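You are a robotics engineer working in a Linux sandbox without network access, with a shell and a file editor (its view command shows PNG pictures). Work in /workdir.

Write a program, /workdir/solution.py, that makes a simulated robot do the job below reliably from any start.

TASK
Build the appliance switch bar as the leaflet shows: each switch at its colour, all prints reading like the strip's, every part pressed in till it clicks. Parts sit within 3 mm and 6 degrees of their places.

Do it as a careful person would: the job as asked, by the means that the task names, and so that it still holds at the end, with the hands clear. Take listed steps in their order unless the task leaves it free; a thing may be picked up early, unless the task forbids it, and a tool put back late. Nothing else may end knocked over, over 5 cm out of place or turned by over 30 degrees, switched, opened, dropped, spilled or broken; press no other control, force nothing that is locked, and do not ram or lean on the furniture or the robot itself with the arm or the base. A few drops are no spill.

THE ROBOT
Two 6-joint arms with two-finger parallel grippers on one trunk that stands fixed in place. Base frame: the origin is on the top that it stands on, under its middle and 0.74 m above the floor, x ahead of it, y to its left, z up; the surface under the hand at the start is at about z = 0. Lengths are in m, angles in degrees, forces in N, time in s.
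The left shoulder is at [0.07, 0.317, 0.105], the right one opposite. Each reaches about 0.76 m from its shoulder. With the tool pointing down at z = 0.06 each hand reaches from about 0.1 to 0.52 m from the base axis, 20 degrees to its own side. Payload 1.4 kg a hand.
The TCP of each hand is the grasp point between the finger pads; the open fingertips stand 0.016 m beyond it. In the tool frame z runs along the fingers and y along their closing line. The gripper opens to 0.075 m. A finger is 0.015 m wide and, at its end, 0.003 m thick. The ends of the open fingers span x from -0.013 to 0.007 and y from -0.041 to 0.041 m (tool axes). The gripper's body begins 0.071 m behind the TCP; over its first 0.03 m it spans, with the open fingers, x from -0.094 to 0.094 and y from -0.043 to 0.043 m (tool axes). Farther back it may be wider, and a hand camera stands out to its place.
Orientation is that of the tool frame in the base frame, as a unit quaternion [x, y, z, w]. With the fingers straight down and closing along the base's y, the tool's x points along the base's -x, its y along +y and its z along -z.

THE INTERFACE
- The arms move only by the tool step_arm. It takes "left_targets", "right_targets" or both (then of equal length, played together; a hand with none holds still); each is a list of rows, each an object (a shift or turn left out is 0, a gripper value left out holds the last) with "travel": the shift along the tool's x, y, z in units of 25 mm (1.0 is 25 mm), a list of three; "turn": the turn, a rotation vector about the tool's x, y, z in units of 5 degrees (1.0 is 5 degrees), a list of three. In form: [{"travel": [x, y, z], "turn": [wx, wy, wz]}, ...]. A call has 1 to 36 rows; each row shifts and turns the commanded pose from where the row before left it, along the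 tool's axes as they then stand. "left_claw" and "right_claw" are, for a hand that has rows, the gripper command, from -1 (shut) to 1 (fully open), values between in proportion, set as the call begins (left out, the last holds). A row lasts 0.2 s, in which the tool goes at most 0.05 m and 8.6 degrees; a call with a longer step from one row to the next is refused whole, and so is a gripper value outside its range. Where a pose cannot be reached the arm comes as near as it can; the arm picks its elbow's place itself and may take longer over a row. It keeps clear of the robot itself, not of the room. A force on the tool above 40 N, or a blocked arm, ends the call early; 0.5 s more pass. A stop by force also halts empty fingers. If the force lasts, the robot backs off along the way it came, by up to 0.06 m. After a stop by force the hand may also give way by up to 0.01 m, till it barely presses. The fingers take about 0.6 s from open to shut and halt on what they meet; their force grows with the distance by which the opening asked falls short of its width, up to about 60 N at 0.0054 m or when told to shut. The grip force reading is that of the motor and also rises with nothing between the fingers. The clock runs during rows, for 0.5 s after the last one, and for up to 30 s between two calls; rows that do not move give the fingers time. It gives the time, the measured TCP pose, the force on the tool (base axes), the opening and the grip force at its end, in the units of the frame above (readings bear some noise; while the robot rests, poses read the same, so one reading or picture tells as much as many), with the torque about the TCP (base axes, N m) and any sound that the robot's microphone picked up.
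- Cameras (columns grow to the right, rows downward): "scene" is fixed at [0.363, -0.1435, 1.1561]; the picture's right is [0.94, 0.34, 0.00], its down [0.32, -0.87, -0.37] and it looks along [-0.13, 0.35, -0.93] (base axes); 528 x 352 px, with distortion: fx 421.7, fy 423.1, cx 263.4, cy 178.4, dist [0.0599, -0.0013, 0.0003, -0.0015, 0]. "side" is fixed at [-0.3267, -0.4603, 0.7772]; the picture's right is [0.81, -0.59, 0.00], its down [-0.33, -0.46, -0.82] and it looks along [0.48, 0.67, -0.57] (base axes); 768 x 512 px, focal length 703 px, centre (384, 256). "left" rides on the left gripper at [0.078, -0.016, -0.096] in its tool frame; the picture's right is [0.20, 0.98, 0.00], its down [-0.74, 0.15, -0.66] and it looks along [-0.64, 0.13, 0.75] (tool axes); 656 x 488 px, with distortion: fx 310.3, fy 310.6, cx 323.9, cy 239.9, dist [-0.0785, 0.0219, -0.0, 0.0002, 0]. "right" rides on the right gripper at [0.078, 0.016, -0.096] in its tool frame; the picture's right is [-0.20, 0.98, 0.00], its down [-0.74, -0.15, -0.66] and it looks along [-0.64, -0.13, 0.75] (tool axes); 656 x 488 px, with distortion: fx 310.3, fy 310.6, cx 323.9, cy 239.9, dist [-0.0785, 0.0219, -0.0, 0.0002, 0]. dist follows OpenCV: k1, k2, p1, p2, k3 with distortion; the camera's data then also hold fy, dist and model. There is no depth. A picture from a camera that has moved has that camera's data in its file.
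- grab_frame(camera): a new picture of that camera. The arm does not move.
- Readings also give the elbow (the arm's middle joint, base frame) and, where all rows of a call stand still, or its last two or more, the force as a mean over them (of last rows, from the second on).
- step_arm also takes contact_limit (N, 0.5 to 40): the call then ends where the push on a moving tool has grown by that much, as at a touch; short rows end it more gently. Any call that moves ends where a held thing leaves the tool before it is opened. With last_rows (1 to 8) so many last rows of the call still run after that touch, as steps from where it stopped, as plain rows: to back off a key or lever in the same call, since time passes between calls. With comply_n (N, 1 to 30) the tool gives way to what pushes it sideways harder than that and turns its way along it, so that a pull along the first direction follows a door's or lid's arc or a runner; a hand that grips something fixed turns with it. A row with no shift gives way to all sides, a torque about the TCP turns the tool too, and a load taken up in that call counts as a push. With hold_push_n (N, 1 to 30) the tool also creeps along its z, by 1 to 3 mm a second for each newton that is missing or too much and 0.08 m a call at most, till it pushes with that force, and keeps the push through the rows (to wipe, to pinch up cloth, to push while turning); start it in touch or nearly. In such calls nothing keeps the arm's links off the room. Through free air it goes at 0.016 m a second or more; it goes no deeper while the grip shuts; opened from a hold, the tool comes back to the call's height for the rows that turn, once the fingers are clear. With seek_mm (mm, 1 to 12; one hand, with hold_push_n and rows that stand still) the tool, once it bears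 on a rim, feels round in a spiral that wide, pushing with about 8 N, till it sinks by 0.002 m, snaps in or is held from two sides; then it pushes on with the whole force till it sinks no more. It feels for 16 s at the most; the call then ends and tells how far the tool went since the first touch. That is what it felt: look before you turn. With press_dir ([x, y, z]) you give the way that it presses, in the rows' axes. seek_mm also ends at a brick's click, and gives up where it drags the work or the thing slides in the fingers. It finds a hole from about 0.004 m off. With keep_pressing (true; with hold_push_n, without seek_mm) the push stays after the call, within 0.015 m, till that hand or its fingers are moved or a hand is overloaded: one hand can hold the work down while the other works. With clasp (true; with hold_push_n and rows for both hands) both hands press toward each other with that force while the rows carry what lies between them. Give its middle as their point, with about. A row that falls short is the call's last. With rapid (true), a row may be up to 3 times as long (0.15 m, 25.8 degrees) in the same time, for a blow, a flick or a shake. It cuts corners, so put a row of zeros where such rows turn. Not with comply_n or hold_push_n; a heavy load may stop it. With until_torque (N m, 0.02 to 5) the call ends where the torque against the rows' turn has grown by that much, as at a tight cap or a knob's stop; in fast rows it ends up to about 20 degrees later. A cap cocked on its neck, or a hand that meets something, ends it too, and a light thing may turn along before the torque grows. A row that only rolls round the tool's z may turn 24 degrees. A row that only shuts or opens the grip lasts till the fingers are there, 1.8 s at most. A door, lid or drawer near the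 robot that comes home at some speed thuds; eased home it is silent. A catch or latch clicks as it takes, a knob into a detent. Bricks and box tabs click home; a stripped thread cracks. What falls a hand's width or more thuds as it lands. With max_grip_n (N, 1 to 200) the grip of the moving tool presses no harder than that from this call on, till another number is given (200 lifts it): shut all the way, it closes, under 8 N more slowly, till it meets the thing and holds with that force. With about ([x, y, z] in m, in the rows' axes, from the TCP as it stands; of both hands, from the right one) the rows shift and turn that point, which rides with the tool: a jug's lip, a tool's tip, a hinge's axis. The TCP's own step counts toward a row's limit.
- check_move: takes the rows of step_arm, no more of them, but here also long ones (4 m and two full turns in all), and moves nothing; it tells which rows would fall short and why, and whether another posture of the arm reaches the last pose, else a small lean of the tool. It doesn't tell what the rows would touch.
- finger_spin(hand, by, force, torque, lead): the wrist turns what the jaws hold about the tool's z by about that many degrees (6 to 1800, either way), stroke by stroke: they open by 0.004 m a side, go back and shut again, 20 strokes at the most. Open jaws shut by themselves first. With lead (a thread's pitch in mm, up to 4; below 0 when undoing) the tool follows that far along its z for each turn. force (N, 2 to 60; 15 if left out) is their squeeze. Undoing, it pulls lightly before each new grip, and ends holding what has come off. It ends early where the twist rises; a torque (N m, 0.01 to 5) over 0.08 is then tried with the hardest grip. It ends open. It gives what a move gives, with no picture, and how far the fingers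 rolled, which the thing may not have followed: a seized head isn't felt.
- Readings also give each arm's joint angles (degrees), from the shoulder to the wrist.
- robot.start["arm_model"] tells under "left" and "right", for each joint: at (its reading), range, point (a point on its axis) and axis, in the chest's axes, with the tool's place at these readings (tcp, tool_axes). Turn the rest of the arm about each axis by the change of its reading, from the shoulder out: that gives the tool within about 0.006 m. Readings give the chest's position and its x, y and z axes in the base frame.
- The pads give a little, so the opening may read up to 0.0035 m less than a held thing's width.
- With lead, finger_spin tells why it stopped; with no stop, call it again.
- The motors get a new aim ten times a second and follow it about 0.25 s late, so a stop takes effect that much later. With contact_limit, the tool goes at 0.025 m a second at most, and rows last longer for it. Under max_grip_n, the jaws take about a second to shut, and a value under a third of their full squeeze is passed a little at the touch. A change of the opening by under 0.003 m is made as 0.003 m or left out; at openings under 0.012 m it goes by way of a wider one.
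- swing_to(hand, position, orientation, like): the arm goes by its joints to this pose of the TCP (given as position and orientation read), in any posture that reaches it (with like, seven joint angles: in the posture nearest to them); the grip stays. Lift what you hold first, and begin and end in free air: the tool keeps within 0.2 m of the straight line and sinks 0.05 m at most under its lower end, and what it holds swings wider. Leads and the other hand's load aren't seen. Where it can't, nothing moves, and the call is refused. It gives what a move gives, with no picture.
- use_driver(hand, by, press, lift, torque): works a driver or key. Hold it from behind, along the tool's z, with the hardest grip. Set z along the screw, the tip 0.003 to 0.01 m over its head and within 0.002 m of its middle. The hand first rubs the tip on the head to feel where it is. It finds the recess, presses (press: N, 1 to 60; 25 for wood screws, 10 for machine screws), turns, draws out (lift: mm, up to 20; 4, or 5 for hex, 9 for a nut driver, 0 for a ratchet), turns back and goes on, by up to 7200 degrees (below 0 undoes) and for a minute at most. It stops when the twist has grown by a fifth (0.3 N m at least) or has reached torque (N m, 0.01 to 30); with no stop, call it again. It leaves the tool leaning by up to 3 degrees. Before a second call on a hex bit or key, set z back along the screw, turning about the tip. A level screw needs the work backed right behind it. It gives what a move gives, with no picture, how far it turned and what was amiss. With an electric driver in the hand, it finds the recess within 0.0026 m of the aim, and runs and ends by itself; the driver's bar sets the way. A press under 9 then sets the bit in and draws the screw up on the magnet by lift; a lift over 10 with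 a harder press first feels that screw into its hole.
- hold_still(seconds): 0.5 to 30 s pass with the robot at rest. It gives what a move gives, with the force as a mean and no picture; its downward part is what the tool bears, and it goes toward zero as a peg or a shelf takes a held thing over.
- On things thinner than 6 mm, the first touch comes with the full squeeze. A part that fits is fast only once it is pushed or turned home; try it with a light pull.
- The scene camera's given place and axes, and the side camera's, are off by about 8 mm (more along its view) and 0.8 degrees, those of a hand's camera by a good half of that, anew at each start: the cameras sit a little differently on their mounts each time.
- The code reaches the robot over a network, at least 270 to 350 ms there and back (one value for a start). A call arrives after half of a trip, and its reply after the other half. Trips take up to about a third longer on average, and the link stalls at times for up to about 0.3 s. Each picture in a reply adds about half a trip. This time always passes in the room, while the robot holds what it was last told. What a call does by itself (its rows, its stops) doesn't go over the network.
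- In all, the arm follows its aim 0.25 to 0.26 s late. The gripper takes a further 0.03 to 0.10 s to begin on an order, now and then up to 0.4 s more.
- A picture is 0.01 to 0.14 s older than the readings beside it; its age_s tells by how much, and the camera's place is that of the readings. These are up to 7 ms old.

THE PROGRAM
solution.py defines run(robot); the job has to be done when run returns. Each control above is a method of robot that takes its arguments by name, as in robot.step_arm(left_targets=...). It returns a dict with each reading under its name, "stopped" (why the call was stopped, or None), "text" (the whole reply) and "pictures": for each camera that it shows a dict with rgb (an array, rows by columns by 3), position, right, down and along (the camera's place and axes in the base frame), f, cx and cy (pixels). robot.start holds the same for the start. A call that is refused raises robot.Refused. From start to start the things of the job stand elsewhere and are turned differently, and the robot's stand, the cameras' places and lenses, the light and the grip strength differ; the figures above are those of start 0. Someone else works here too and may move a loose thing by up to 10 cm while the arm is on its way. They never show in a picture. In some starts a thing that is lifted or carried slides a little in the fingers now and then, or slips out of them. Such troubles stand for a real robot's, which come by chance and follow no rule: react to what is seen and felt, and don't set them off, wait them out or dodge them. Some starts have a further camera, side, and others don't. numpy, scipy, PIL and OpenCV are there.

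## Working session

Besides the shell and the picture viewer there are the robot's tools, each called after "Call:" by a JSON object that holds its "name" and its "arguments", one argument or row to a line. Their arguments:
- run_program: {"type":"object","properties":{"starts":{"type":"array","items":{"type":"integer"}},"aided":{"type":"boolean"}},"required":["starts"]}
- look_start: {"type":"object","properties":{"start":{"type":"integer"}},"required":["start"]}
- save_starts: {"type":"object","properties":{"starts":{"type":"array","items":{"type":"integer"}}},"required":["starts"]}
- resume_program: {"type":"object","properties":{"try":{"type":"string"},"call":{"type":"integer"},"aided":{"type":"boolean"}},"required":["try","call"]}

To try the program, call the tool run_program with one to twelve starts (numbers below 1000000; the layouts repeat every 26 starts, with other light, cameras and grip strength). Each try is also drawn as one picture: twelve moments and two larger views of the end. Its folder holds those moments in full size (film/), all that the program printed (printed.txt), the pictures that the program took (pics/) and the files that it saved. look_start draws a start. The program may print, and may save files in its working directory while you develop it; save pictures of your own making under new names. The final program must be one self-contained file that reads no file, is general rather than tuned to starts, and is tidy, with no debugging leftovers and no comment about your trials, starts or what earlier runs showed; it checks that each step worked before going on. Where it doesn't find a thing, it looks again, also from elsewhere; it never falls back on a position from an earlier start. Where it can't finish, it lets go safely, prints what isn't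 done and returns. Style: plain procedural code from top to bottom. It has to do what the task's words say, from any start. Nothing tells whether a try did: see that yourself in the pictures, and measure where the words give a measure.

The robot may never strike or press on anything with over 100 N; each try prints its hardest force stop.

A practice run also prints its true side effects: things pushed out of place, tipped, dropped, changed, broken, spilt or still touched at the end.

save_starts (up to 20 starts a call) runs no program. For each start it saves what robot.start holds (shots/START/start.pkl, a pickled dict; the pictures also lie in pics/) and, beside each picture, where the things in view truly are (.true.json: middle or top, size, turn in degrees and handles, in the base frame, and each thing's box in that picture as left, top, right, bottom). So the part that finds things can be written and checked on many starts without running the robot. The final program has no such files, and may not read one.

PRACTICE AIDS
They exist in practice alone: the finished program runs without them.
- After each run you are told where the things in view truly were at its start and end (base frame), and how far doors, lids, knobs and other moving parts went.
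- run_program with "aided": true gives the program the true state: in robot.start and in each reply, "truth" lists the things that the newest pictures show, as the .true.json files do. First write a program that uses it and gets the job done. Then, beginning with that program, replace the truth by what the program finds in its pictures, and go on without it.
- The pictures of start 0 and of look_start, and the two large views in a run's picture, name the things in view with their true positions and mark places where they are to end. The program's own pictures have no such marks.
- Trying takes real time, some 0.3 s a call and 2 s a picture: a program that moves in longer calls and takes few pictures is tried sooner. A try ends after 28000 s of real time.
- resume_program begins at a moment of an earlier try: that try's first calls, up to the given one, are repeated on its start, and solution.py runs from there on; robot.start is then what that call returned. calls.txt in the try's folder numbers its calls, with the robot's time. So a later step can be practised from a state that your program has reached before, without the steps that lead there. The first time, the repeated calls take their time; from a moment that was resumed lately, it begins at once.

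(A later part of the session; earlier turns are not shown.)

```bash
cd /workdir; cat src/1_geometry.py src/2_arm.py
```

```text
"""Builds the appliance switch bar: grommets, grid frame, switches, fuses, face plate.

Lengths are in mm, angles in degrees, and a pose is a 4 x 4 matrix. Everything is planned in
the frame of the bar, which is found in the pictures: the origin lies on the bench under the
box's middle, x runs along the bar the way the strip reads, y is the strip's "up", z is up.
Parts are found by fitting their edges to the hand cameras' pictures. Each sight of the bar
also improves a model of how far the arm truly is from its readings.
"""
import re
from types import SimpleNamespace as Record

import cv2
import numpy as np
from numpy.linalg import inv, norm
from scipy.spatial.transform import Rotation

job = Record(robot=None, reading=None, hands={}, parts=[], clicks=0, strip=[[] for _ in range(8)],
             random=np.random.default_rng(0))


class Trouble(Exception):
    """A step did not work out; the caller looks again and makes a new plan."""


# ---------------------------------------------------------------- poses and solids

def turn(axis, degrees):
    angle = np.radians(np.asarray(degrees, float))
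    k = "xyz".index(axis)
    i, j = (k + 1) % 3, (k + 2) % 3
    pose = np.zeros(angle.shape + (4, 4))
    pose[..., k, k] = pose[..., 3, 3] = 1
    pose[..., i, i] = pose[..., j, j] = np.cos(angle)
    pose[..., j, i], pose[..., i, j] = np.sin(angle), -np.sin(angle)
    return pose


def shift(x, y, z):
    offset = np.stack(np.broadcast_arrays(x, y, z), -1)
    pose = np.tile(np.eye(4), offset.shape[:-1] + (1, 1))
    pose[..., :3, 3] = offset
    return pose


def twist(six):
    """The pose for a shift and a rotation vector."""
    six = np.asarray(six, float)
    pose = shift(six[..., 0], six[..., 1], six[..., 2])
    pose[..., :3, :3] = Rotation.from_rotvec(np.radians(six[..., 3:])).as_matrix()
    return pose


def untwist(pose):
    rotation = np.degrees(Rotation.from_matrix(pose[..., :3, :3]).as_rotvec())
    return np.concatenate([pose[..., :3, 3], rotation], -1)


def carry(pose, points):
    return np.asarray(points, float) @ np.swapaxes(pose[..., :3, :3], -1, -2) + (
        pose[:3, 3] if pose.ndim == 2 else pose[..., None, :3, 3])


def raised(pose, height):
    return shift(0, 0, height) @ pose


def lattice(*axes):
    return np.stack(np.meshgrid(*axes, indexing="ij"), -1).reshape(-1, len(axes)).astype(float)


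def rectangle(x0, x1, y0, y1, z):
    return np.array([(x0, y0, z), (x1, y0, z), (x1, y1, z), (x0, y1, z)], float)


def circle(x, y, z, radius, sides=16):
    angle = np.arange(sides) * 2 * np.pi / sides
    radius = radius / np.cos(np.pi / sides)
    return np.c_[x + radius * np.cos(angle), y + radius * np.sin(angle), np.full(sides, z)]


def taper(low, high):
    """A solid is its eight corners; this one spans two level rectangles."""
    return np.r_[rectangle(*low), rectangle(*high)]


def block(x0, x1, y0, y1, z0, z1):
    return taper((x0, x1, y0, y1, z0), (x0, x1, y0, y1, z1))


def drum(radius, z0, z1, slabs=6):
    a, b = radius * np.cos(np.pi / 2 / slabs), radius * np.sin(np.pi / 2 / slabs)
    return list(carry(turn("z", np.arange(slabs) * 180 / slabs), block(-a, a, -b, b, z0, z1)))


def outline(corners):
    return list(zip(corners, np.roll(corners, -1, 0)))


def wires(solid):
    return outline(solid[:4]) + outline(solid[4:]) + list(zip(solid[:4], solid[4:]))


def spread_along(edges, spacing):
    """Points along edges, and the edges' directions at them."""
    points, directions = [], []
    for a, b in np.array(edges, float):
        count = max(1, round(norm(b - a) / spacing))
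        points += [a + (b - a) * (k + 0.5) / count for k in range(count)]
        directions += [(b - a) / norm(b - a)] * count
    return np.array(points), np.array(directions)


def sides(solids):
    return np.asarray(solids)[:, [(0, 1, 2, 3), (4, 5, 6, 7), (0, 1, 5, 4), (1, 2, 6, 5), (2, 3, 7, 6), (3, 0, 4, 7)]]


def faces(solids):
    """The solids' bounding planes, as 6 x solids x 4; inside is below zero."""
    quads = sides(solids)
    normals = np.cross(quads[:, :, 2] - quads[:, :, 0], quads[:, :, 3] - quads[:, :, 1])
    middles = quads.mean(2)
    outward = np.sign((normals * (middles - middles.mean(1, keepdims=True))).sum(2, keepdims=True))
    normals *= outward / norm(normals, axis=2, keepdims=True)
    return np.concatenate([normals, -(normals * middles).sum(2, keepdims=True)], 2).swapaxes(0, 1)


def heights(planes, points):
    return (planes[..., :3] @ np.transpose(points) + planes[..., 3:]).astype(np.float32)


def distance(planes, points):
    return heights(planes, points).max(0).min(0)


def hidden(planes, points, eye, grown=-0.15):
    """Which points the solids, grown by so much, hide from the eye."""
    here, there = heights(planes, points) - grown, heights(planes, [eye]) - grown
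    with np.errstate(divide="ignore", invalid="ignore"):
        crossing = here / (here - there)
    return (np.where(here > 0, crossing, 0).max(0) < np.where(there > 0, crossing, 1).min(0)).any(0)


# ---------------------------------------------------------------- the parts and the bench

def make_shape(solids, edges, spacing, hull=None):
    points, directions = spread_along(edges, spacing)
    hull = solids if hull is None else hull
    skin = np.r_[np.concatenate(hull), spread_along(sum(map(wires, hull), []), 6 * spacing)[0]]
    return Record(solids=np.array(solids), planes=faces(solids), points=points, directions=directions,
                  hull=np.array(hull), skin=skin)


SLOTS = (np.arange(8) - 3.5) * 26
BOX_TOP, FLOOR = 47.9, 21.8
GRID_THICK, PLATE_THICK = 8.5, 9.0
FLANGE, BODY = 10.3, 22.2
CAP, STEM = 9.0, 6.0


def bar_shape():
    board, box = block(-159.9, 159.9, -54.9, 54.9, 0, 18), block(-127.9, 127.9, -25.8, 25.8, 18, BOX_TOP)
    solids = [board, block(-109, 109, -23.2, 23.2, 18, 21.8),
              block(-127.9, 127.9, -25.8, -23.2, 18, BOX_TOP), block(-127.9, 127.9, 23.2, 25.8, 18, BOX_TOP),
              block(-127.9, -109, -25.8, 25.8, 18, BOX_TOP), block(109, 127.9, -25.8, 25.8, 18, BOX_TOP)]
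    edges = wires(board) + wires(box) + outline(rectangle(-109, 109, -23.2, 23.2, BOX_TOP))
    edges += outline(rectangle(-110.2, 110.2, -52.1, -31.8, 18))
    for x in SLOTS[::2]:
        edges += outline(rectangle(x - 11.1, x + 11.1, -40, -33.3, 18))
    for x in (-60, 60):
        edges += outline(circle(x, 0, 21.8, 10))
    return make_shape(solids, edges, 4)


def frame_shape(length, width, thick, windows, holes=()):
    """A flat frame, its origin in the middle of its underside."""
    whole = block(-length, length, -width, width, 0, thick)
    side = windows[0][3]
    ribs = np.r_[-length, np.ravel([window[:2] for window in windows]), length].reshape(-1, 2)
    solids = [block(-length, length, -width, -side, 0, thick), block(-length, length, side, width, 0, thick)]
    solids += [block(a, b, -width, width, 0, thick) for a, b in ribs]
    edges = wires(whole) + sum((outline(rectangle(*window, thick)) for window in windows), [])
    edges += sum((outline(circle(x, y, thick, 2.7, 8)) for x, y in holes), [])
    return make_shape(solids, edges, 3.5, [whole] if holes else None)


def module_shape(face):
    """Its origin lies under the flange, z points out of the face and y is the print's "up"."""
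    flange, body = block(-12.4, 12.4, -19, 19, 0, FLANGE), block(-10.2, 10.2, -16.45, 16.45, -BODY, 0)
    rocker = block(-9.65, 9.65, -14.4, 14.4, FLANGE, FLANGE + 3)
    edges = wires(flange) + wires(body)[:4] + wires(body)[8:]
    if face == "rocker":
        return make_shape([flange, body, rocker], edges + wires(rocker)[4:], 2)
    if face == "label":
        edges += outline(rectangle(-8.7, 8.7, -14.6, 14.6, FLANGE + 0.25))
    return make_shape([flange, body], edges, 2, [flange, body, rocker])


def grommet_shape():
    """Its origin lies under the cap."""
    rims = ((CAP, 11.3), (CAP - 1.5, 12.8), (0, 12.8), (-STEM, 7.9))
    edges = sum((outline(circle(0, 0, z, radius, 32)) for z, radius in rims), [])
    solids = drum(12.8, 0, CAP - 1.5) + drum(11.3, 0, CAP) + drum(7.9, -STEM, 0)
    return make_shape(solids, edges, 2.5, drum(13, 0, CAP, 4) + drum(9.5, -STEM, 0, 2))


BAR = bar_shape()
COLOURS = ("red", "yellow", "green", "blue")
SHAPES = dict.fromkeys(COLOURS, module_shape("rocker"))
SHAPES.update(
    fuse=module_shape("label"), module=module_shape(None), grommet=grommet_shape(),
    grid=frame_shape(129, 27, GRID_THICK, [(x - 10.9, x + 10.9, -17, 17) for x in SLOTS], [(-117, 0), (117, -12), (117, 12)]),
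    plate=frame_shape(134, 29, PLATE_THICK, [(-104.5, 104.5, -19.6, 19.6)]))
FRAMES = ("grid", "plate")
MODULES = (*COLOURS, "fuse", "module")

# The ways a part can rest on the bench.
UPRIGHT = shift(0, 0, BODY)
ON_SIDE = shift(0, 0, 12.35) @ turn("y", -84.4)
MODULE_RESTS = [ON_SIDE, UPRIGHT, shift(0, 0, 18.9) @ turn("x", 83.5), shift(0, 0, FLANGE + 1.2) @ turn("y", 180)]
GROMMET_RESTS = [shift(0, 0, STEM + 0.4), shift(0, 0, 9.95) @ turn("y", 51), shift(0, 0, 12.8) @ turn("y", 90),
                 shift(0, 0, CAP) @ turn("y", 180)]
RESTS = dict.fromkeys(MODULES, MODULE_RESTS) | {"grommet": GROMMET_RESTS, "grid": [], "plate": []}

# What stands round the bar: the rack, three leaflet stands and the neighbouring job's place.
RACK = [block(-275, 275, 125, 145, 0, 6)] + [block(x - 9, x + 9, 99, 171, 0, 12) for x in (-260, -50, 50, 260)]
RACK_PLACES = {"grid": shift(-155, 135, 12), "plate": shift(155, 135, 12)}
LEAFLETS = [taper((-480, -48, 192, 385, 0), (-480, -48, 345, 360, 275)),
            taper((396, 830, 192, 385, 0), (396, 830, 345, 360, 275)),
            taper((-44, 387, 372, 390, 0), (-44, 387, 228, 245, 276)), block(-44, 387, 193, 390, 0, 6),
            *[taper((x - 8, x + 8, 198, 380, 0), (x - 8, x + 8, 258, 270, 215)) for x in (47, 298)]]
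NEIGHBOUR = [block(417, 463, -53, -7, 0, 36), block(465, 620, -70, 75, 0, 24), block(450, 600, 90, 170, 0, 74),
             block(690, 900, -170, 200, 0, 280)]
BENCH = (-490, 470, -330, 200)


def is_over_bench(points, border=0):
    return ((points[..., :2] > np.add(BENCH[::2], border)) & (points[..., :2] < np.add(BENCH[1::2], -border))).all(-1)


# ---------------------------------------------------------------- the arms

LIMITS = np.array([(-140, 140), (-86, 116), (4, 173), (-86.5, 86.5), (-86, 86), (-116, 116)])
FRICTION = np.array([0.3, 0.6, 0.5, 0.32, 0.4, 0.32])  # how far each joint trails its command
EFFORT = np.array([1.2, 1.2, 1, 0.8, 0.7, 0.6])
FOLDED = np.array([0, -15, 100, 80, 0, 0.0])
DOWN = turn("y", 180)
# How large an arm's errors may be: joint offsets, sag, stand, tool and link lengths.
ERROR_SIZES = np.r_[1, 1, 1, 3, 1.5, 2.5, 0.5, 0.7, 1.2, 0.3, 0.7, 0.3, 20, 20, 6, 0.6, 0.6, 1.5,
                    1, 1, 1, 0.2, 0.2, 0.2, 1.5, 1.5, 1.5]


def chain(q, longer=(0, 0, 0)):
    """Upper arm, forearm, wrist and tool in the frame of the arm's foot."""
    upper = turn("z", q[..., 0]) @ shift(20, 0, 0) @ turn("y", q[..., 1])
    fore = upper @ shift(0, 0, 264 + longer[0]) @ turn("y", q[..., 2])
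    wrist = fore @ shift(-60, 0, 245 + longer[1]) @ turn("y", q[..., 3])
    tool = wrist @ shift(0, 0, 74 + longer[2]) @ turn("x", q[..., 4]) @ turn("z", q[..., 5]) @ shift(44, 0, 166.2)
    return upper, fore, wrist, tool


def unchain(tool):
    """The joint angles for a pose in the frame of the arm's foot; past reach, the elbow leaves its range."""
    x, y, z = np.moveaxis((tool @ [-44, 0, -166.2, 1])[..., :3], -1, 0)
    swing = np.degrees(np.arctan2(y, x))
    axes = turn("z", -swing) @ tool
    pitch = np.arctan2(axes[..., 0, 2], axes[..., 2, 2]) % (2 * np.pi)
    yaw, roll = -np.arcsin(np.clip(axes[..., 1, 2], -1, 1)), np.arctan2(axes[..., 1, 0], axes[..., 1, 1])
    out, up, fore = np.hypot(x, y) - 20 - 74 * np.sin(pitch), z - 74 * np.cos(pitch), np.hypot(60, 245)
    cosine = (out ** 2 + up ** 2 - 264 ** 2 - fore ** 2) / (2 * 264 * fore)
    bend = np.arccos(np.clip(cosine, -1, 1))
    shoulder = np.arctan2(out, up) - np.arctan2(fore * np.sin(bend), 264 + fore * np.cos(bend))
    elbow = np.where(cosine < 0.985, bend + np.arctan2(60, 245), 0)
    return np.stack([swing, *np.degrees([shoulder, elbow, pitch - shoulder - elbow, yaw, roll])], -1)


def links(hand, q, errors=None):
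    """Where the links truly are, in the bar's frame, when the joints read q."""
    errors = hand.errors if errors is None else errors
    angles = np.radians(np.moveaxis(q, -1, 0))
    upper, fore, pitch = np.cumsum(angles[1:4], 0)
    on_wrist = np.sin(pitch) / 2
    on_elbow = on_wrist + 0.84 * np.sin(fore - 0.24)
    loads = np.stack([on_elbow + 0.88 * np.sin(upper), on_elbow, on_wrist, np.cos(angles[5]),
                      np.sin(angles[4]), np.sin(angles[5])], -1)
    sag = (loads * errors[6:12]) @ np.eye(6)[[1, 2, 3, 3, 4, 4]]
    *arm, tool = (hand.stand @ twist(errors[12:18]) @ link for link in chain(q + errors[:6] + sag, errors[24:]))
    return *arm, tool @ twist(errors[18:24])


def tool_at(hand, q):
    return links(hand, q)[3]


def joints_for(hand, tool):
    """The joint readings that truly bring the tool to this pose."""
    to_foot = inv(hand.stand @ twist(hand.errors[12:18]))
    ideal = unchain(to_foot @ tool)
    q = ideal - hand.errors[:6]
    for _ in range(2):
        q = q + np.clip(ideal - unchain(to_foot @ tool_at(hand, q)), -3, 3)
    return np.where(ideal[..., 2:3] > 0, q, 999)


def slack(q):
    """Degrees left to the nearest joint limit."""
    return np.minimum(q - LIMITS[:, 0], LIMITS[:, 1] - q).min(-1)


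def sensitivity(hand, q):
    """How the tool's pose, in its own axes, changes with each of the arm's errors."""
    nudged = [links(hand, q, hand.errors + step)[3] for step in np.eye(len(ERROR_SIZES)) * 0.01]
    return untwist(inv(tool_at(hand, q)) @ np.array(nudged)).T / 0.01


def learn(hand, q, tool, noise):
    """Kalman update of the arm's errors from a sighting of the tool's true pose."""
    before = hand.errors
    for _ in range(2):
        slope = sensitivity(hand, q)
        gain = hand.doubt @ slope.T @ inv(slope @ hand.doubt @ slope.T + noise)
        hand.errors = before + gain @ (untwist(inv(tool_at(hand, q)) @ tool) + slope @ (hand.errors - before))
    hand.doubt = hand.doubt - gain @ slope @ hand.doubt


def set_up_hand(name):
    side = 1 if name == "left" else -1
    foot = np.add(job.reading["arm_model"][name]["point"][0], job.reading["chest position"]) * 1000
    foot = shift(foot[0], foot[1], job.reading["chest position"][2] * 1000)
    mount = shift(78, -16 * side, -96.8)
    mount[:3, :3] = Rotation.from_matrix(np.transpose(
        [(0.2025 * side, 0.9793, 0), (-0.7387, 0.153 * side, -0.6565), (-0.643, 0.133 * side, 0.7543)])).as_matrix()
    job.hands[name] = Record(name=name, side=side, foot=foot, stand=foot, mount=mount, errors=0 * ERROR_SIZES,
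                             doubt=np.diag(ERROR_SIZES ** 2), calibrated=False, usable=True, anchored=False, held=None, grip=None,
                             aside=np.r_[75 if name == "left" else 0, FOLDED[1:]],
                             barred=np.full((1, 6), 999.0), trail=np.zeros((0, 6)))


def ask(control, **arguments):
    """Calls the robot, and counts the parts that are heard to click home or to pop out."""
    reply = getattr(job.robot, control)(**arguments)
    heard = str(reply.get("heard"))
    job.clicks += heard.count("snap") + heard.count("click") - heard.count("pop")
    return reply


def take_picture(camera):
    return ask("grab_frame", camera=camera)["pictures"][camera]


def take_reading(reading):
    job.reading = reading
    for hand in job.hands.values():
        hand.read = shift(*np.multiply(reading[hand.name + "_position"], 1000))
        hand.read[:3, :3] = Rotation.from_quat(reading[hand.name + "_orientation"]).as_matrix()
        hand.q = unchain(inv(hand.foot) @ hand.read)
        hand.width = reading[hand.name + "_gripper_width"] * 1000
    return reading


# ---------------------------------------------------------------- keeping clear

# A finger's sections: z, back, front and thickness.
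FINGER = np.array([(16, -5, 7.6, 2.8), (-12, -28.5, 7.8, 7.5), (-38, -55, 8, 18), (-50, -88, 8, 23), (-62, -90, 9, 25)])


def gripper_solids(width):
    pieces = [taper((b0, f0, 0, t0, z0), (b1, f1, 0, t1, z1))
              for (z0, b0, f0, t0), (z1, b1, f1, t1) in zip(FINGER, FINGER[1:])]
    finger = np.array(pieces) + (0, width / 2, 0)
    return np.r_[finger, finger * (1, -1, 1), [block(-94, 12, -62, 62, -100, -61)]]


def gripper_balls(hand, width):
    """Balls (x, y, z, radius) in the tool's frame that cover fingers, body and camera."""
    balls = []
    for z in (16, 12, 7, 2, -3, -7, -12, -22, -34, -44, -51, -60):
        back, front, thick = (np.interp(-z, -FINGER[:, 0], FINGER[:, k]) for k in (1, 2, 3))
        section = [(front, 0), (front, thick), (back, 0), (back - (z < -50), thick * (0.6 if z > -40 else 0.95)), ((back + front) / 2, thick * 0.8)][:4 + (z < -5)]
        balls += [(x, side * (width / 2 + y), z, (16 - z) / 30) for x, y in section for side in (-1, 1)]
    balls += [(x, y, -84, 17) for x in (-79, -42, -2) for y in (-35, 0, 35)]
    balls += [(-44, 0, z, 42) for z in (-120, -150, -180)]
    balls += [(*hand.mount[:3, 3] + (4, 0, -5), 23), (45, -10 * hand.side, -108, 14), (15, -5 * hand.side, -112, 14)]
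    return np.array(balls)


def arm_solids(hand, q):
    """Foot, upper arm, forearm and wrist."""
    upper, fore, wrist, _ = links(hand, q)
    foot = hand.stand @ twist(hand.errors[12:18])
    return [carry(foot, block(-38, 38, -102, 102, -105, -100)), *carry(foot, np.array(drum(46, -105, -45, 3))),
            carry(foot @ turn("z", q[0]), block(-40, 58, -42, 42, -45, 40)), carry(upper, block(-34, 34, -36, 36, 0, 305)),
            carry(fore, block(-95, 35, -40, 40, -35, 280)), carry(wrist, block(-105, 40, -45, 45, -40, 180))]


def surroundings(hand, but=None):
    """All solids that the hand could meet while the other arm is aside, except one part and its own arm."""
    other = job.hands["right" if hand.name == "left" else "left"]
    mast = carry(hand.stand @ inv(hand.foot), np.array([block(-48, 48, -48, 48, 0, 800), *drum(62, 0, 25, 2)]))
    solids = [*BAR.solids, *RACK, *LEAFLETS, *NEIGHBOUR, *mast, *arm_solids(other, other.aside),
              carry(tool_at(other, other.aside), block(-100, 105, -70, 70, -130, 25))]
    for part in job.parts:
        if part is not but and part is not hand.held:
            solids += list(carry(part.pose, SHAPES[part.kind].hull))
    return solids


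def clearance(hand, q, planes, width, load=None):
    """For each posture, the least gap from the hand (with the load's points) and arm to everything else."""
    upper, fore, wrist, tool = links(hand, q)
    balls = gripper_balls(hand, width)
    if load is not None:
        balls = np.r_[balls, np.c_[load, np.zeros(len(load))]]
    hand_points = carry(tool, balls[:, :3])
    arm_points = [carry(wrist, [(0, 0, 0), (-50, 0, 35), (-68, 0, 74)]), carry(fore, [(-60, 0, z) for z in (40, 110, 180)]),
                  carry(upper, [(0, 0, 264)])]
    points = np.concatenate([hand_points, *arm_points], 1)
    radii = np.r_[balls[:, 3], 45, 42, 46, 45, 42, 42, 55]
    gaps = np.minimum(distance(planes, points.reshape(-1, 3)).reshape(len(q), -1), points[..., 2]) - radii
    foot = hand.stand @ twist(hand.errors[12:18])
    on_foot, on_arm = carry(inv(foot), hand_points), carry(inv(upper), hand_points)
    to_foot = np.maximum(norm(on_foot[..., :2], axis=2) - 46, on_foot[..., 2] + 20)
    on_arm[..., 2] -= np.clip(on_arm[..., 2], 0, 264)
    to_arm = np.maximum(norm(on_arm[..., ::2], axis=2) - 35, np.abs(on_arm[..., 1]) - 42)
    to_barred = 3 * (norm((q[:, None] - hand.barred) * (0.4, 0.7, 1, 1, 0.7, 0.3), axis=2) - 7)
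    return np.c_[gaps, np.minimum(to_foot, to_arm) - np.minimum(balls[:, 3], 14), to_barred].min(1)


def load_points(hand):
    return None if hand.held is None else carry(hand.grip, SHAPES[hand.held.kind].skin)


# ---------------------------------------------------------------- moving

def hover_over(tool):
    """Back from a pose, half way between straight up and straight back."""
    away = (0, 0, 1) - tool[..., :3, 2]
    return shift(*np.moveaxis(45 * away / norm(away, axis=-1, keepdims=True), -1, 0)) @ tool


def anchor(hand):
    """Makes the commanded pose known, which it is not at the start or after a stop."""
    if not hand.anchored:
        hand.aim = np.clip(hand.q, LIMITS[:, 0], LIMITS[:, 1])
        hand.command = hand.foot @ chain(hand.aim)[3]
        try:
            take_reading(ask("swing_to", hand=hand.name, position=(hand.command[:3, 3] / 1000).tolist(),
                             orientation=Rotation.from_matrix(hand.command[:3, :3]).as_quat().tolist(),
                             like=list(job.reading[hand.name + "_joint angles"])))
            hand.anchored = True
        except job.robot.Refused:
            hand.anchored = False


def targets(hand, commands):
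    """The rows that lead from the first of some commanded poses through the others."""
    rows = untwist(inv(commands[:-1]) @ np.array(commands[1:]))
    return {hand.name + "_targets": [{"travel": (row[:3] / 25).tolist(), "turn": (row[3:] / 5).tolist()} for row in rows]}


def step(hand, commands, **options):
    try:
        reading = take_reading(ask("step_arm", **targets(hand, commands), **options))
    except job.robot.Refused as refusal:
        hand.anchored = False
        raise Trouble("a move was refused: %s" % refusal)
    if reading["stopped"] or "out of reach" in reading["text"]:
        hand.anchored = False
    return reading


def set_fingers(hand, width, **options):
    step(hand, [np.eye(4), np.eye(4)], **options, **{hand.name + "_claw": float(np.clip(width / 37.5 - 1, -1, 1))})


def shun(hand, q):
    """Keeps the arm away from this posture from now on."""
    hand.barred = np.r_[hand.barred, [q]]


def first_refused(hand, postures):
    """The first posture on the way through these that the robot would not take, or None."""
    corners = np.r_[[hand.aim], postures]
    along = np.r_[0, np.cumsum(norm(np.diff(corners, axis=0), axis=1) + 0.01)]
    marks = np.sort(np.r_[along[1:], np.linspace(0, along[-1], 37 - len(postures))[1:-1]])
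    q = np.transpose([np.interp(marks, along, joint) for joint in corners.T])
    try:
        text = ask("check_move", **targets(hand, [hand.command, *hand.foot @ chain(q)[3]]))["text"]
    except job.robot.Refused:
        return None
    refused = re.search(r"fall short: row (\d+)", text)
    return q[int(refused[1]) - 1] if refused else None


def follow(hand, postures, pace=1.0, lead=FRICTION):
    """Moves the joints through the postures, easing in and out, and leading each by its friction while it moves."""
    anchor(hand)
    commands = [hand.command]
    for q in postures:
        start, way, hand.aim = hand.aim, q - hand.aim, q
        path = hand.foot @ chain(np.linspace(start, q, 9))[3]
        pieces = untwist(inv(path[:-1]) @ path[1:])
        length = 8 * max(norm(pieces[:, :3], axis=1).max() / (46 * pace), norm(pieces[:, 3:], axis=1).max() / 8)
        share = np.r_[0.4, np.ones(int(np.ceil(length))), 0.35, 0.15] if length > 0.4 else np.ones(1)
        share = (np.cumsum(share) / share.sum())[:, None]
        commands += list(hand.foot @ chain(start + share * way + lead * np.sign(way) * (np.abs(way) > 0.04))[3])
    hand.command = hand.foot @ chain(hand.aim)[3]
    commands += [commands[-1], hand.command]
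    for first in range(0, len(commands) - 1, 36):
        reading = step(hand, commands[first:first + 37])
        if reading["stopped"]:
            raise Trouble("the arm was stopped: %s" % reading["stopped"])
        if "out of reach" in reading["text"] and np.abs(hand.q - hand.aim).max() > 4:
            raise Trouble("the arm fell short")


def glide(hand, tool, pace=0.2, lead=FRICTION):
    """A short straight move of the tool."""
    anchor(hand)
    start = tool_at(hand, hand.aim)
    way = untwist(inv(start) @ tool)
    pieces = int(norm(way[:3]) // 35) + 1
    postures = joints_for(hand, start @ twist(np.outer(np.arange(1, pieces + 1) / pieces, way)))
    if slack(postures).min() < -4:
        raise Trouble("a pose is out of reach")
    follow(hand, np.clip(postures, LIMITS[:, 0] - 0.5, LIMITS[:, 1] + 0.5), pace, lead)


def nudge(hand, point, offset, roll=0):
    """Shifts a point of the tool by a small offset, using the joints that follow small steps best."""
    joints = [1, 3, 4]
    q = hand.aim + np.eye(6)[5] * (roll if abs(roll) > 0.08 else 0)
    tools = tool_at(hand, q + np.r_[np.zeros((1, 6)), np.eye(6)[joints] * 0.01])
    offset = offset - carry(tools[0], point) + carry(tool_at(hand, hand.aim), point)
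    slope = (carry(tools[1:], [point])[:, 0] - carry(tools[0], point)).T / 0.01
    change = np.linalg.solve(slope.T @ slope + 0.05 * np.eye(3), slope.T @ offset)
    change[np.abs(change) * norm(slope, axis=0) < (0.5, 0.3, 0.3)] = 0
    q[joints] += np.clip(change, -2, 2)
    follow(hand, [np.clip(q, LIMITS[:, 0] - 0.5, LIMITS[:, 1] + 0.5)])


def settle(hand, tool, within):
    """Trims the tool's position by the readings."""
    for _ in range(3):
        offset = tool[:3, 3] - tool_at(hand, hand.q)[:3, 3]
        if norm(offset) < within or norm(offset) > 7:
            break
        nudge(hand, (0, 0, 0), offset)
    return norm(tool[:3, 3] - tool_at(hand, hand.q)[:3, 3])


def clear_route(hand, goal, margin, extra):
    """The shortest way to a posture over up to two stops that keeps the margin, except near its ends.
    A load is carried over the bench only."""
    planes, load, width = faces(surroundings(hand)), load_points(hand), hand.width
    ends = np.array([hand.aim, goal])
    tools = tool_at(hand, ends)
    room = clearance(hand, ends, planes, width, load)
    lifted = joints_for(hand, np.concatenate([raised(tools, height) for height in (25, 55, 90)]))
    folded = np.where([1, 0, 0, 0, 0, 1], ends, FOLDED)
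    stops = np.r_[lifted, hand.trail[-4:], folded, (ends + folded) / 2, [(ends.mean(0) + folded.mean(0) * share) / (1 + share) for share in (0.3, 1)]]
    stops = np.r_[stops, stops[job.random.integers(6, len(stops), extra)] + job.random.normal(0, 10 + extra / 8, (extra, 6))]
    stops = np.r_[ends, stops[slack(stops) > 0]]
    checked = {}

    def clear(a, b):
        if (a, b) not in checked:
            q = np.linspace(stops[a], stops[b], int(norm((stops[a] - stops[b]) * EFFORT) / 2.5) + 3)
            places = tool_at(hand, q)[:, :3, 3]
            away = norm(places[:, None] - tools[:, :3, 3], axis=2)
            needed = np.minimum((room - 1.5 + away / 5).min(1), margin)
            safe = load is None or (is_over_bench(places, 20) | (away.min(1) < 40)).all()
            checked[a, b] = safe and (clearance(hand, q, planes, width, load) >= needed).all()
        return checked[a, b]

    between = range(2, len(stops))
    lengths = norm((stops[:, None] - stops) * EFFORT, axis=2) + 10
    routes = [(0, 1)] + [(0, a, 1) for a in between] + [(0, a, b, 1) for a in between for b in between if a != b]
    for route in sorted(routes, key=lambda route: lengths[route[:-1], route[1:]].sum()):
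        legs = list(zip(route, route[1:]))
        if all(clear(a, b) for a, b in [legs[0], legs[-1]] + legs):
            return stops[list(route[1:])]
    return None


def travel(hand, goal, width=None, then=()):
    """Sets the fingers and goes to a posture by a clear way, if the robot would go on from there to some others."""
    if width is not None and abs(width - hand.width) > 1.5:
        set_fingers(hand, width)
    anchor(hand)
    tries = [(16, 24), (16, 90), (8, 90), (4, 150)]
    for _ in range(8):
        route = clear_route(hand, goal, *tries[0])
        if route is None:
            tries = tries[1:] or tries
            continue
        refused = first_refused(hand, [*route, *then])
        if refused is None:
            hand.trail = np.r_[hand.trail, route]
            follow(hand, route)
            if np.abs(hand.q - goal).max() > 6:
                hand.anchored = False
                raise Trouble("the arm did not arrive")
            return
        dbg('  REFUSED', refused.round(), 'goal', goal.round())
        shun(hand, refused)
        if min(norm(refused - end) for end in (goal, *then)) < 12:
            break
    if len(tries) > 1:
        shun(hand, goal)
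    raise Trouble("no clear way for the arm")


def approach(hand, tool, width=None):
    """Goes to the hover pose that belongs to a pose of the tool."""
    above, there = joints_for(hand, np.array([hover_over(tool), tool]))
    travel(hand, above, width, [np.clip(there, LIMITS[:, 0], LIMITS[:, 1])])
```

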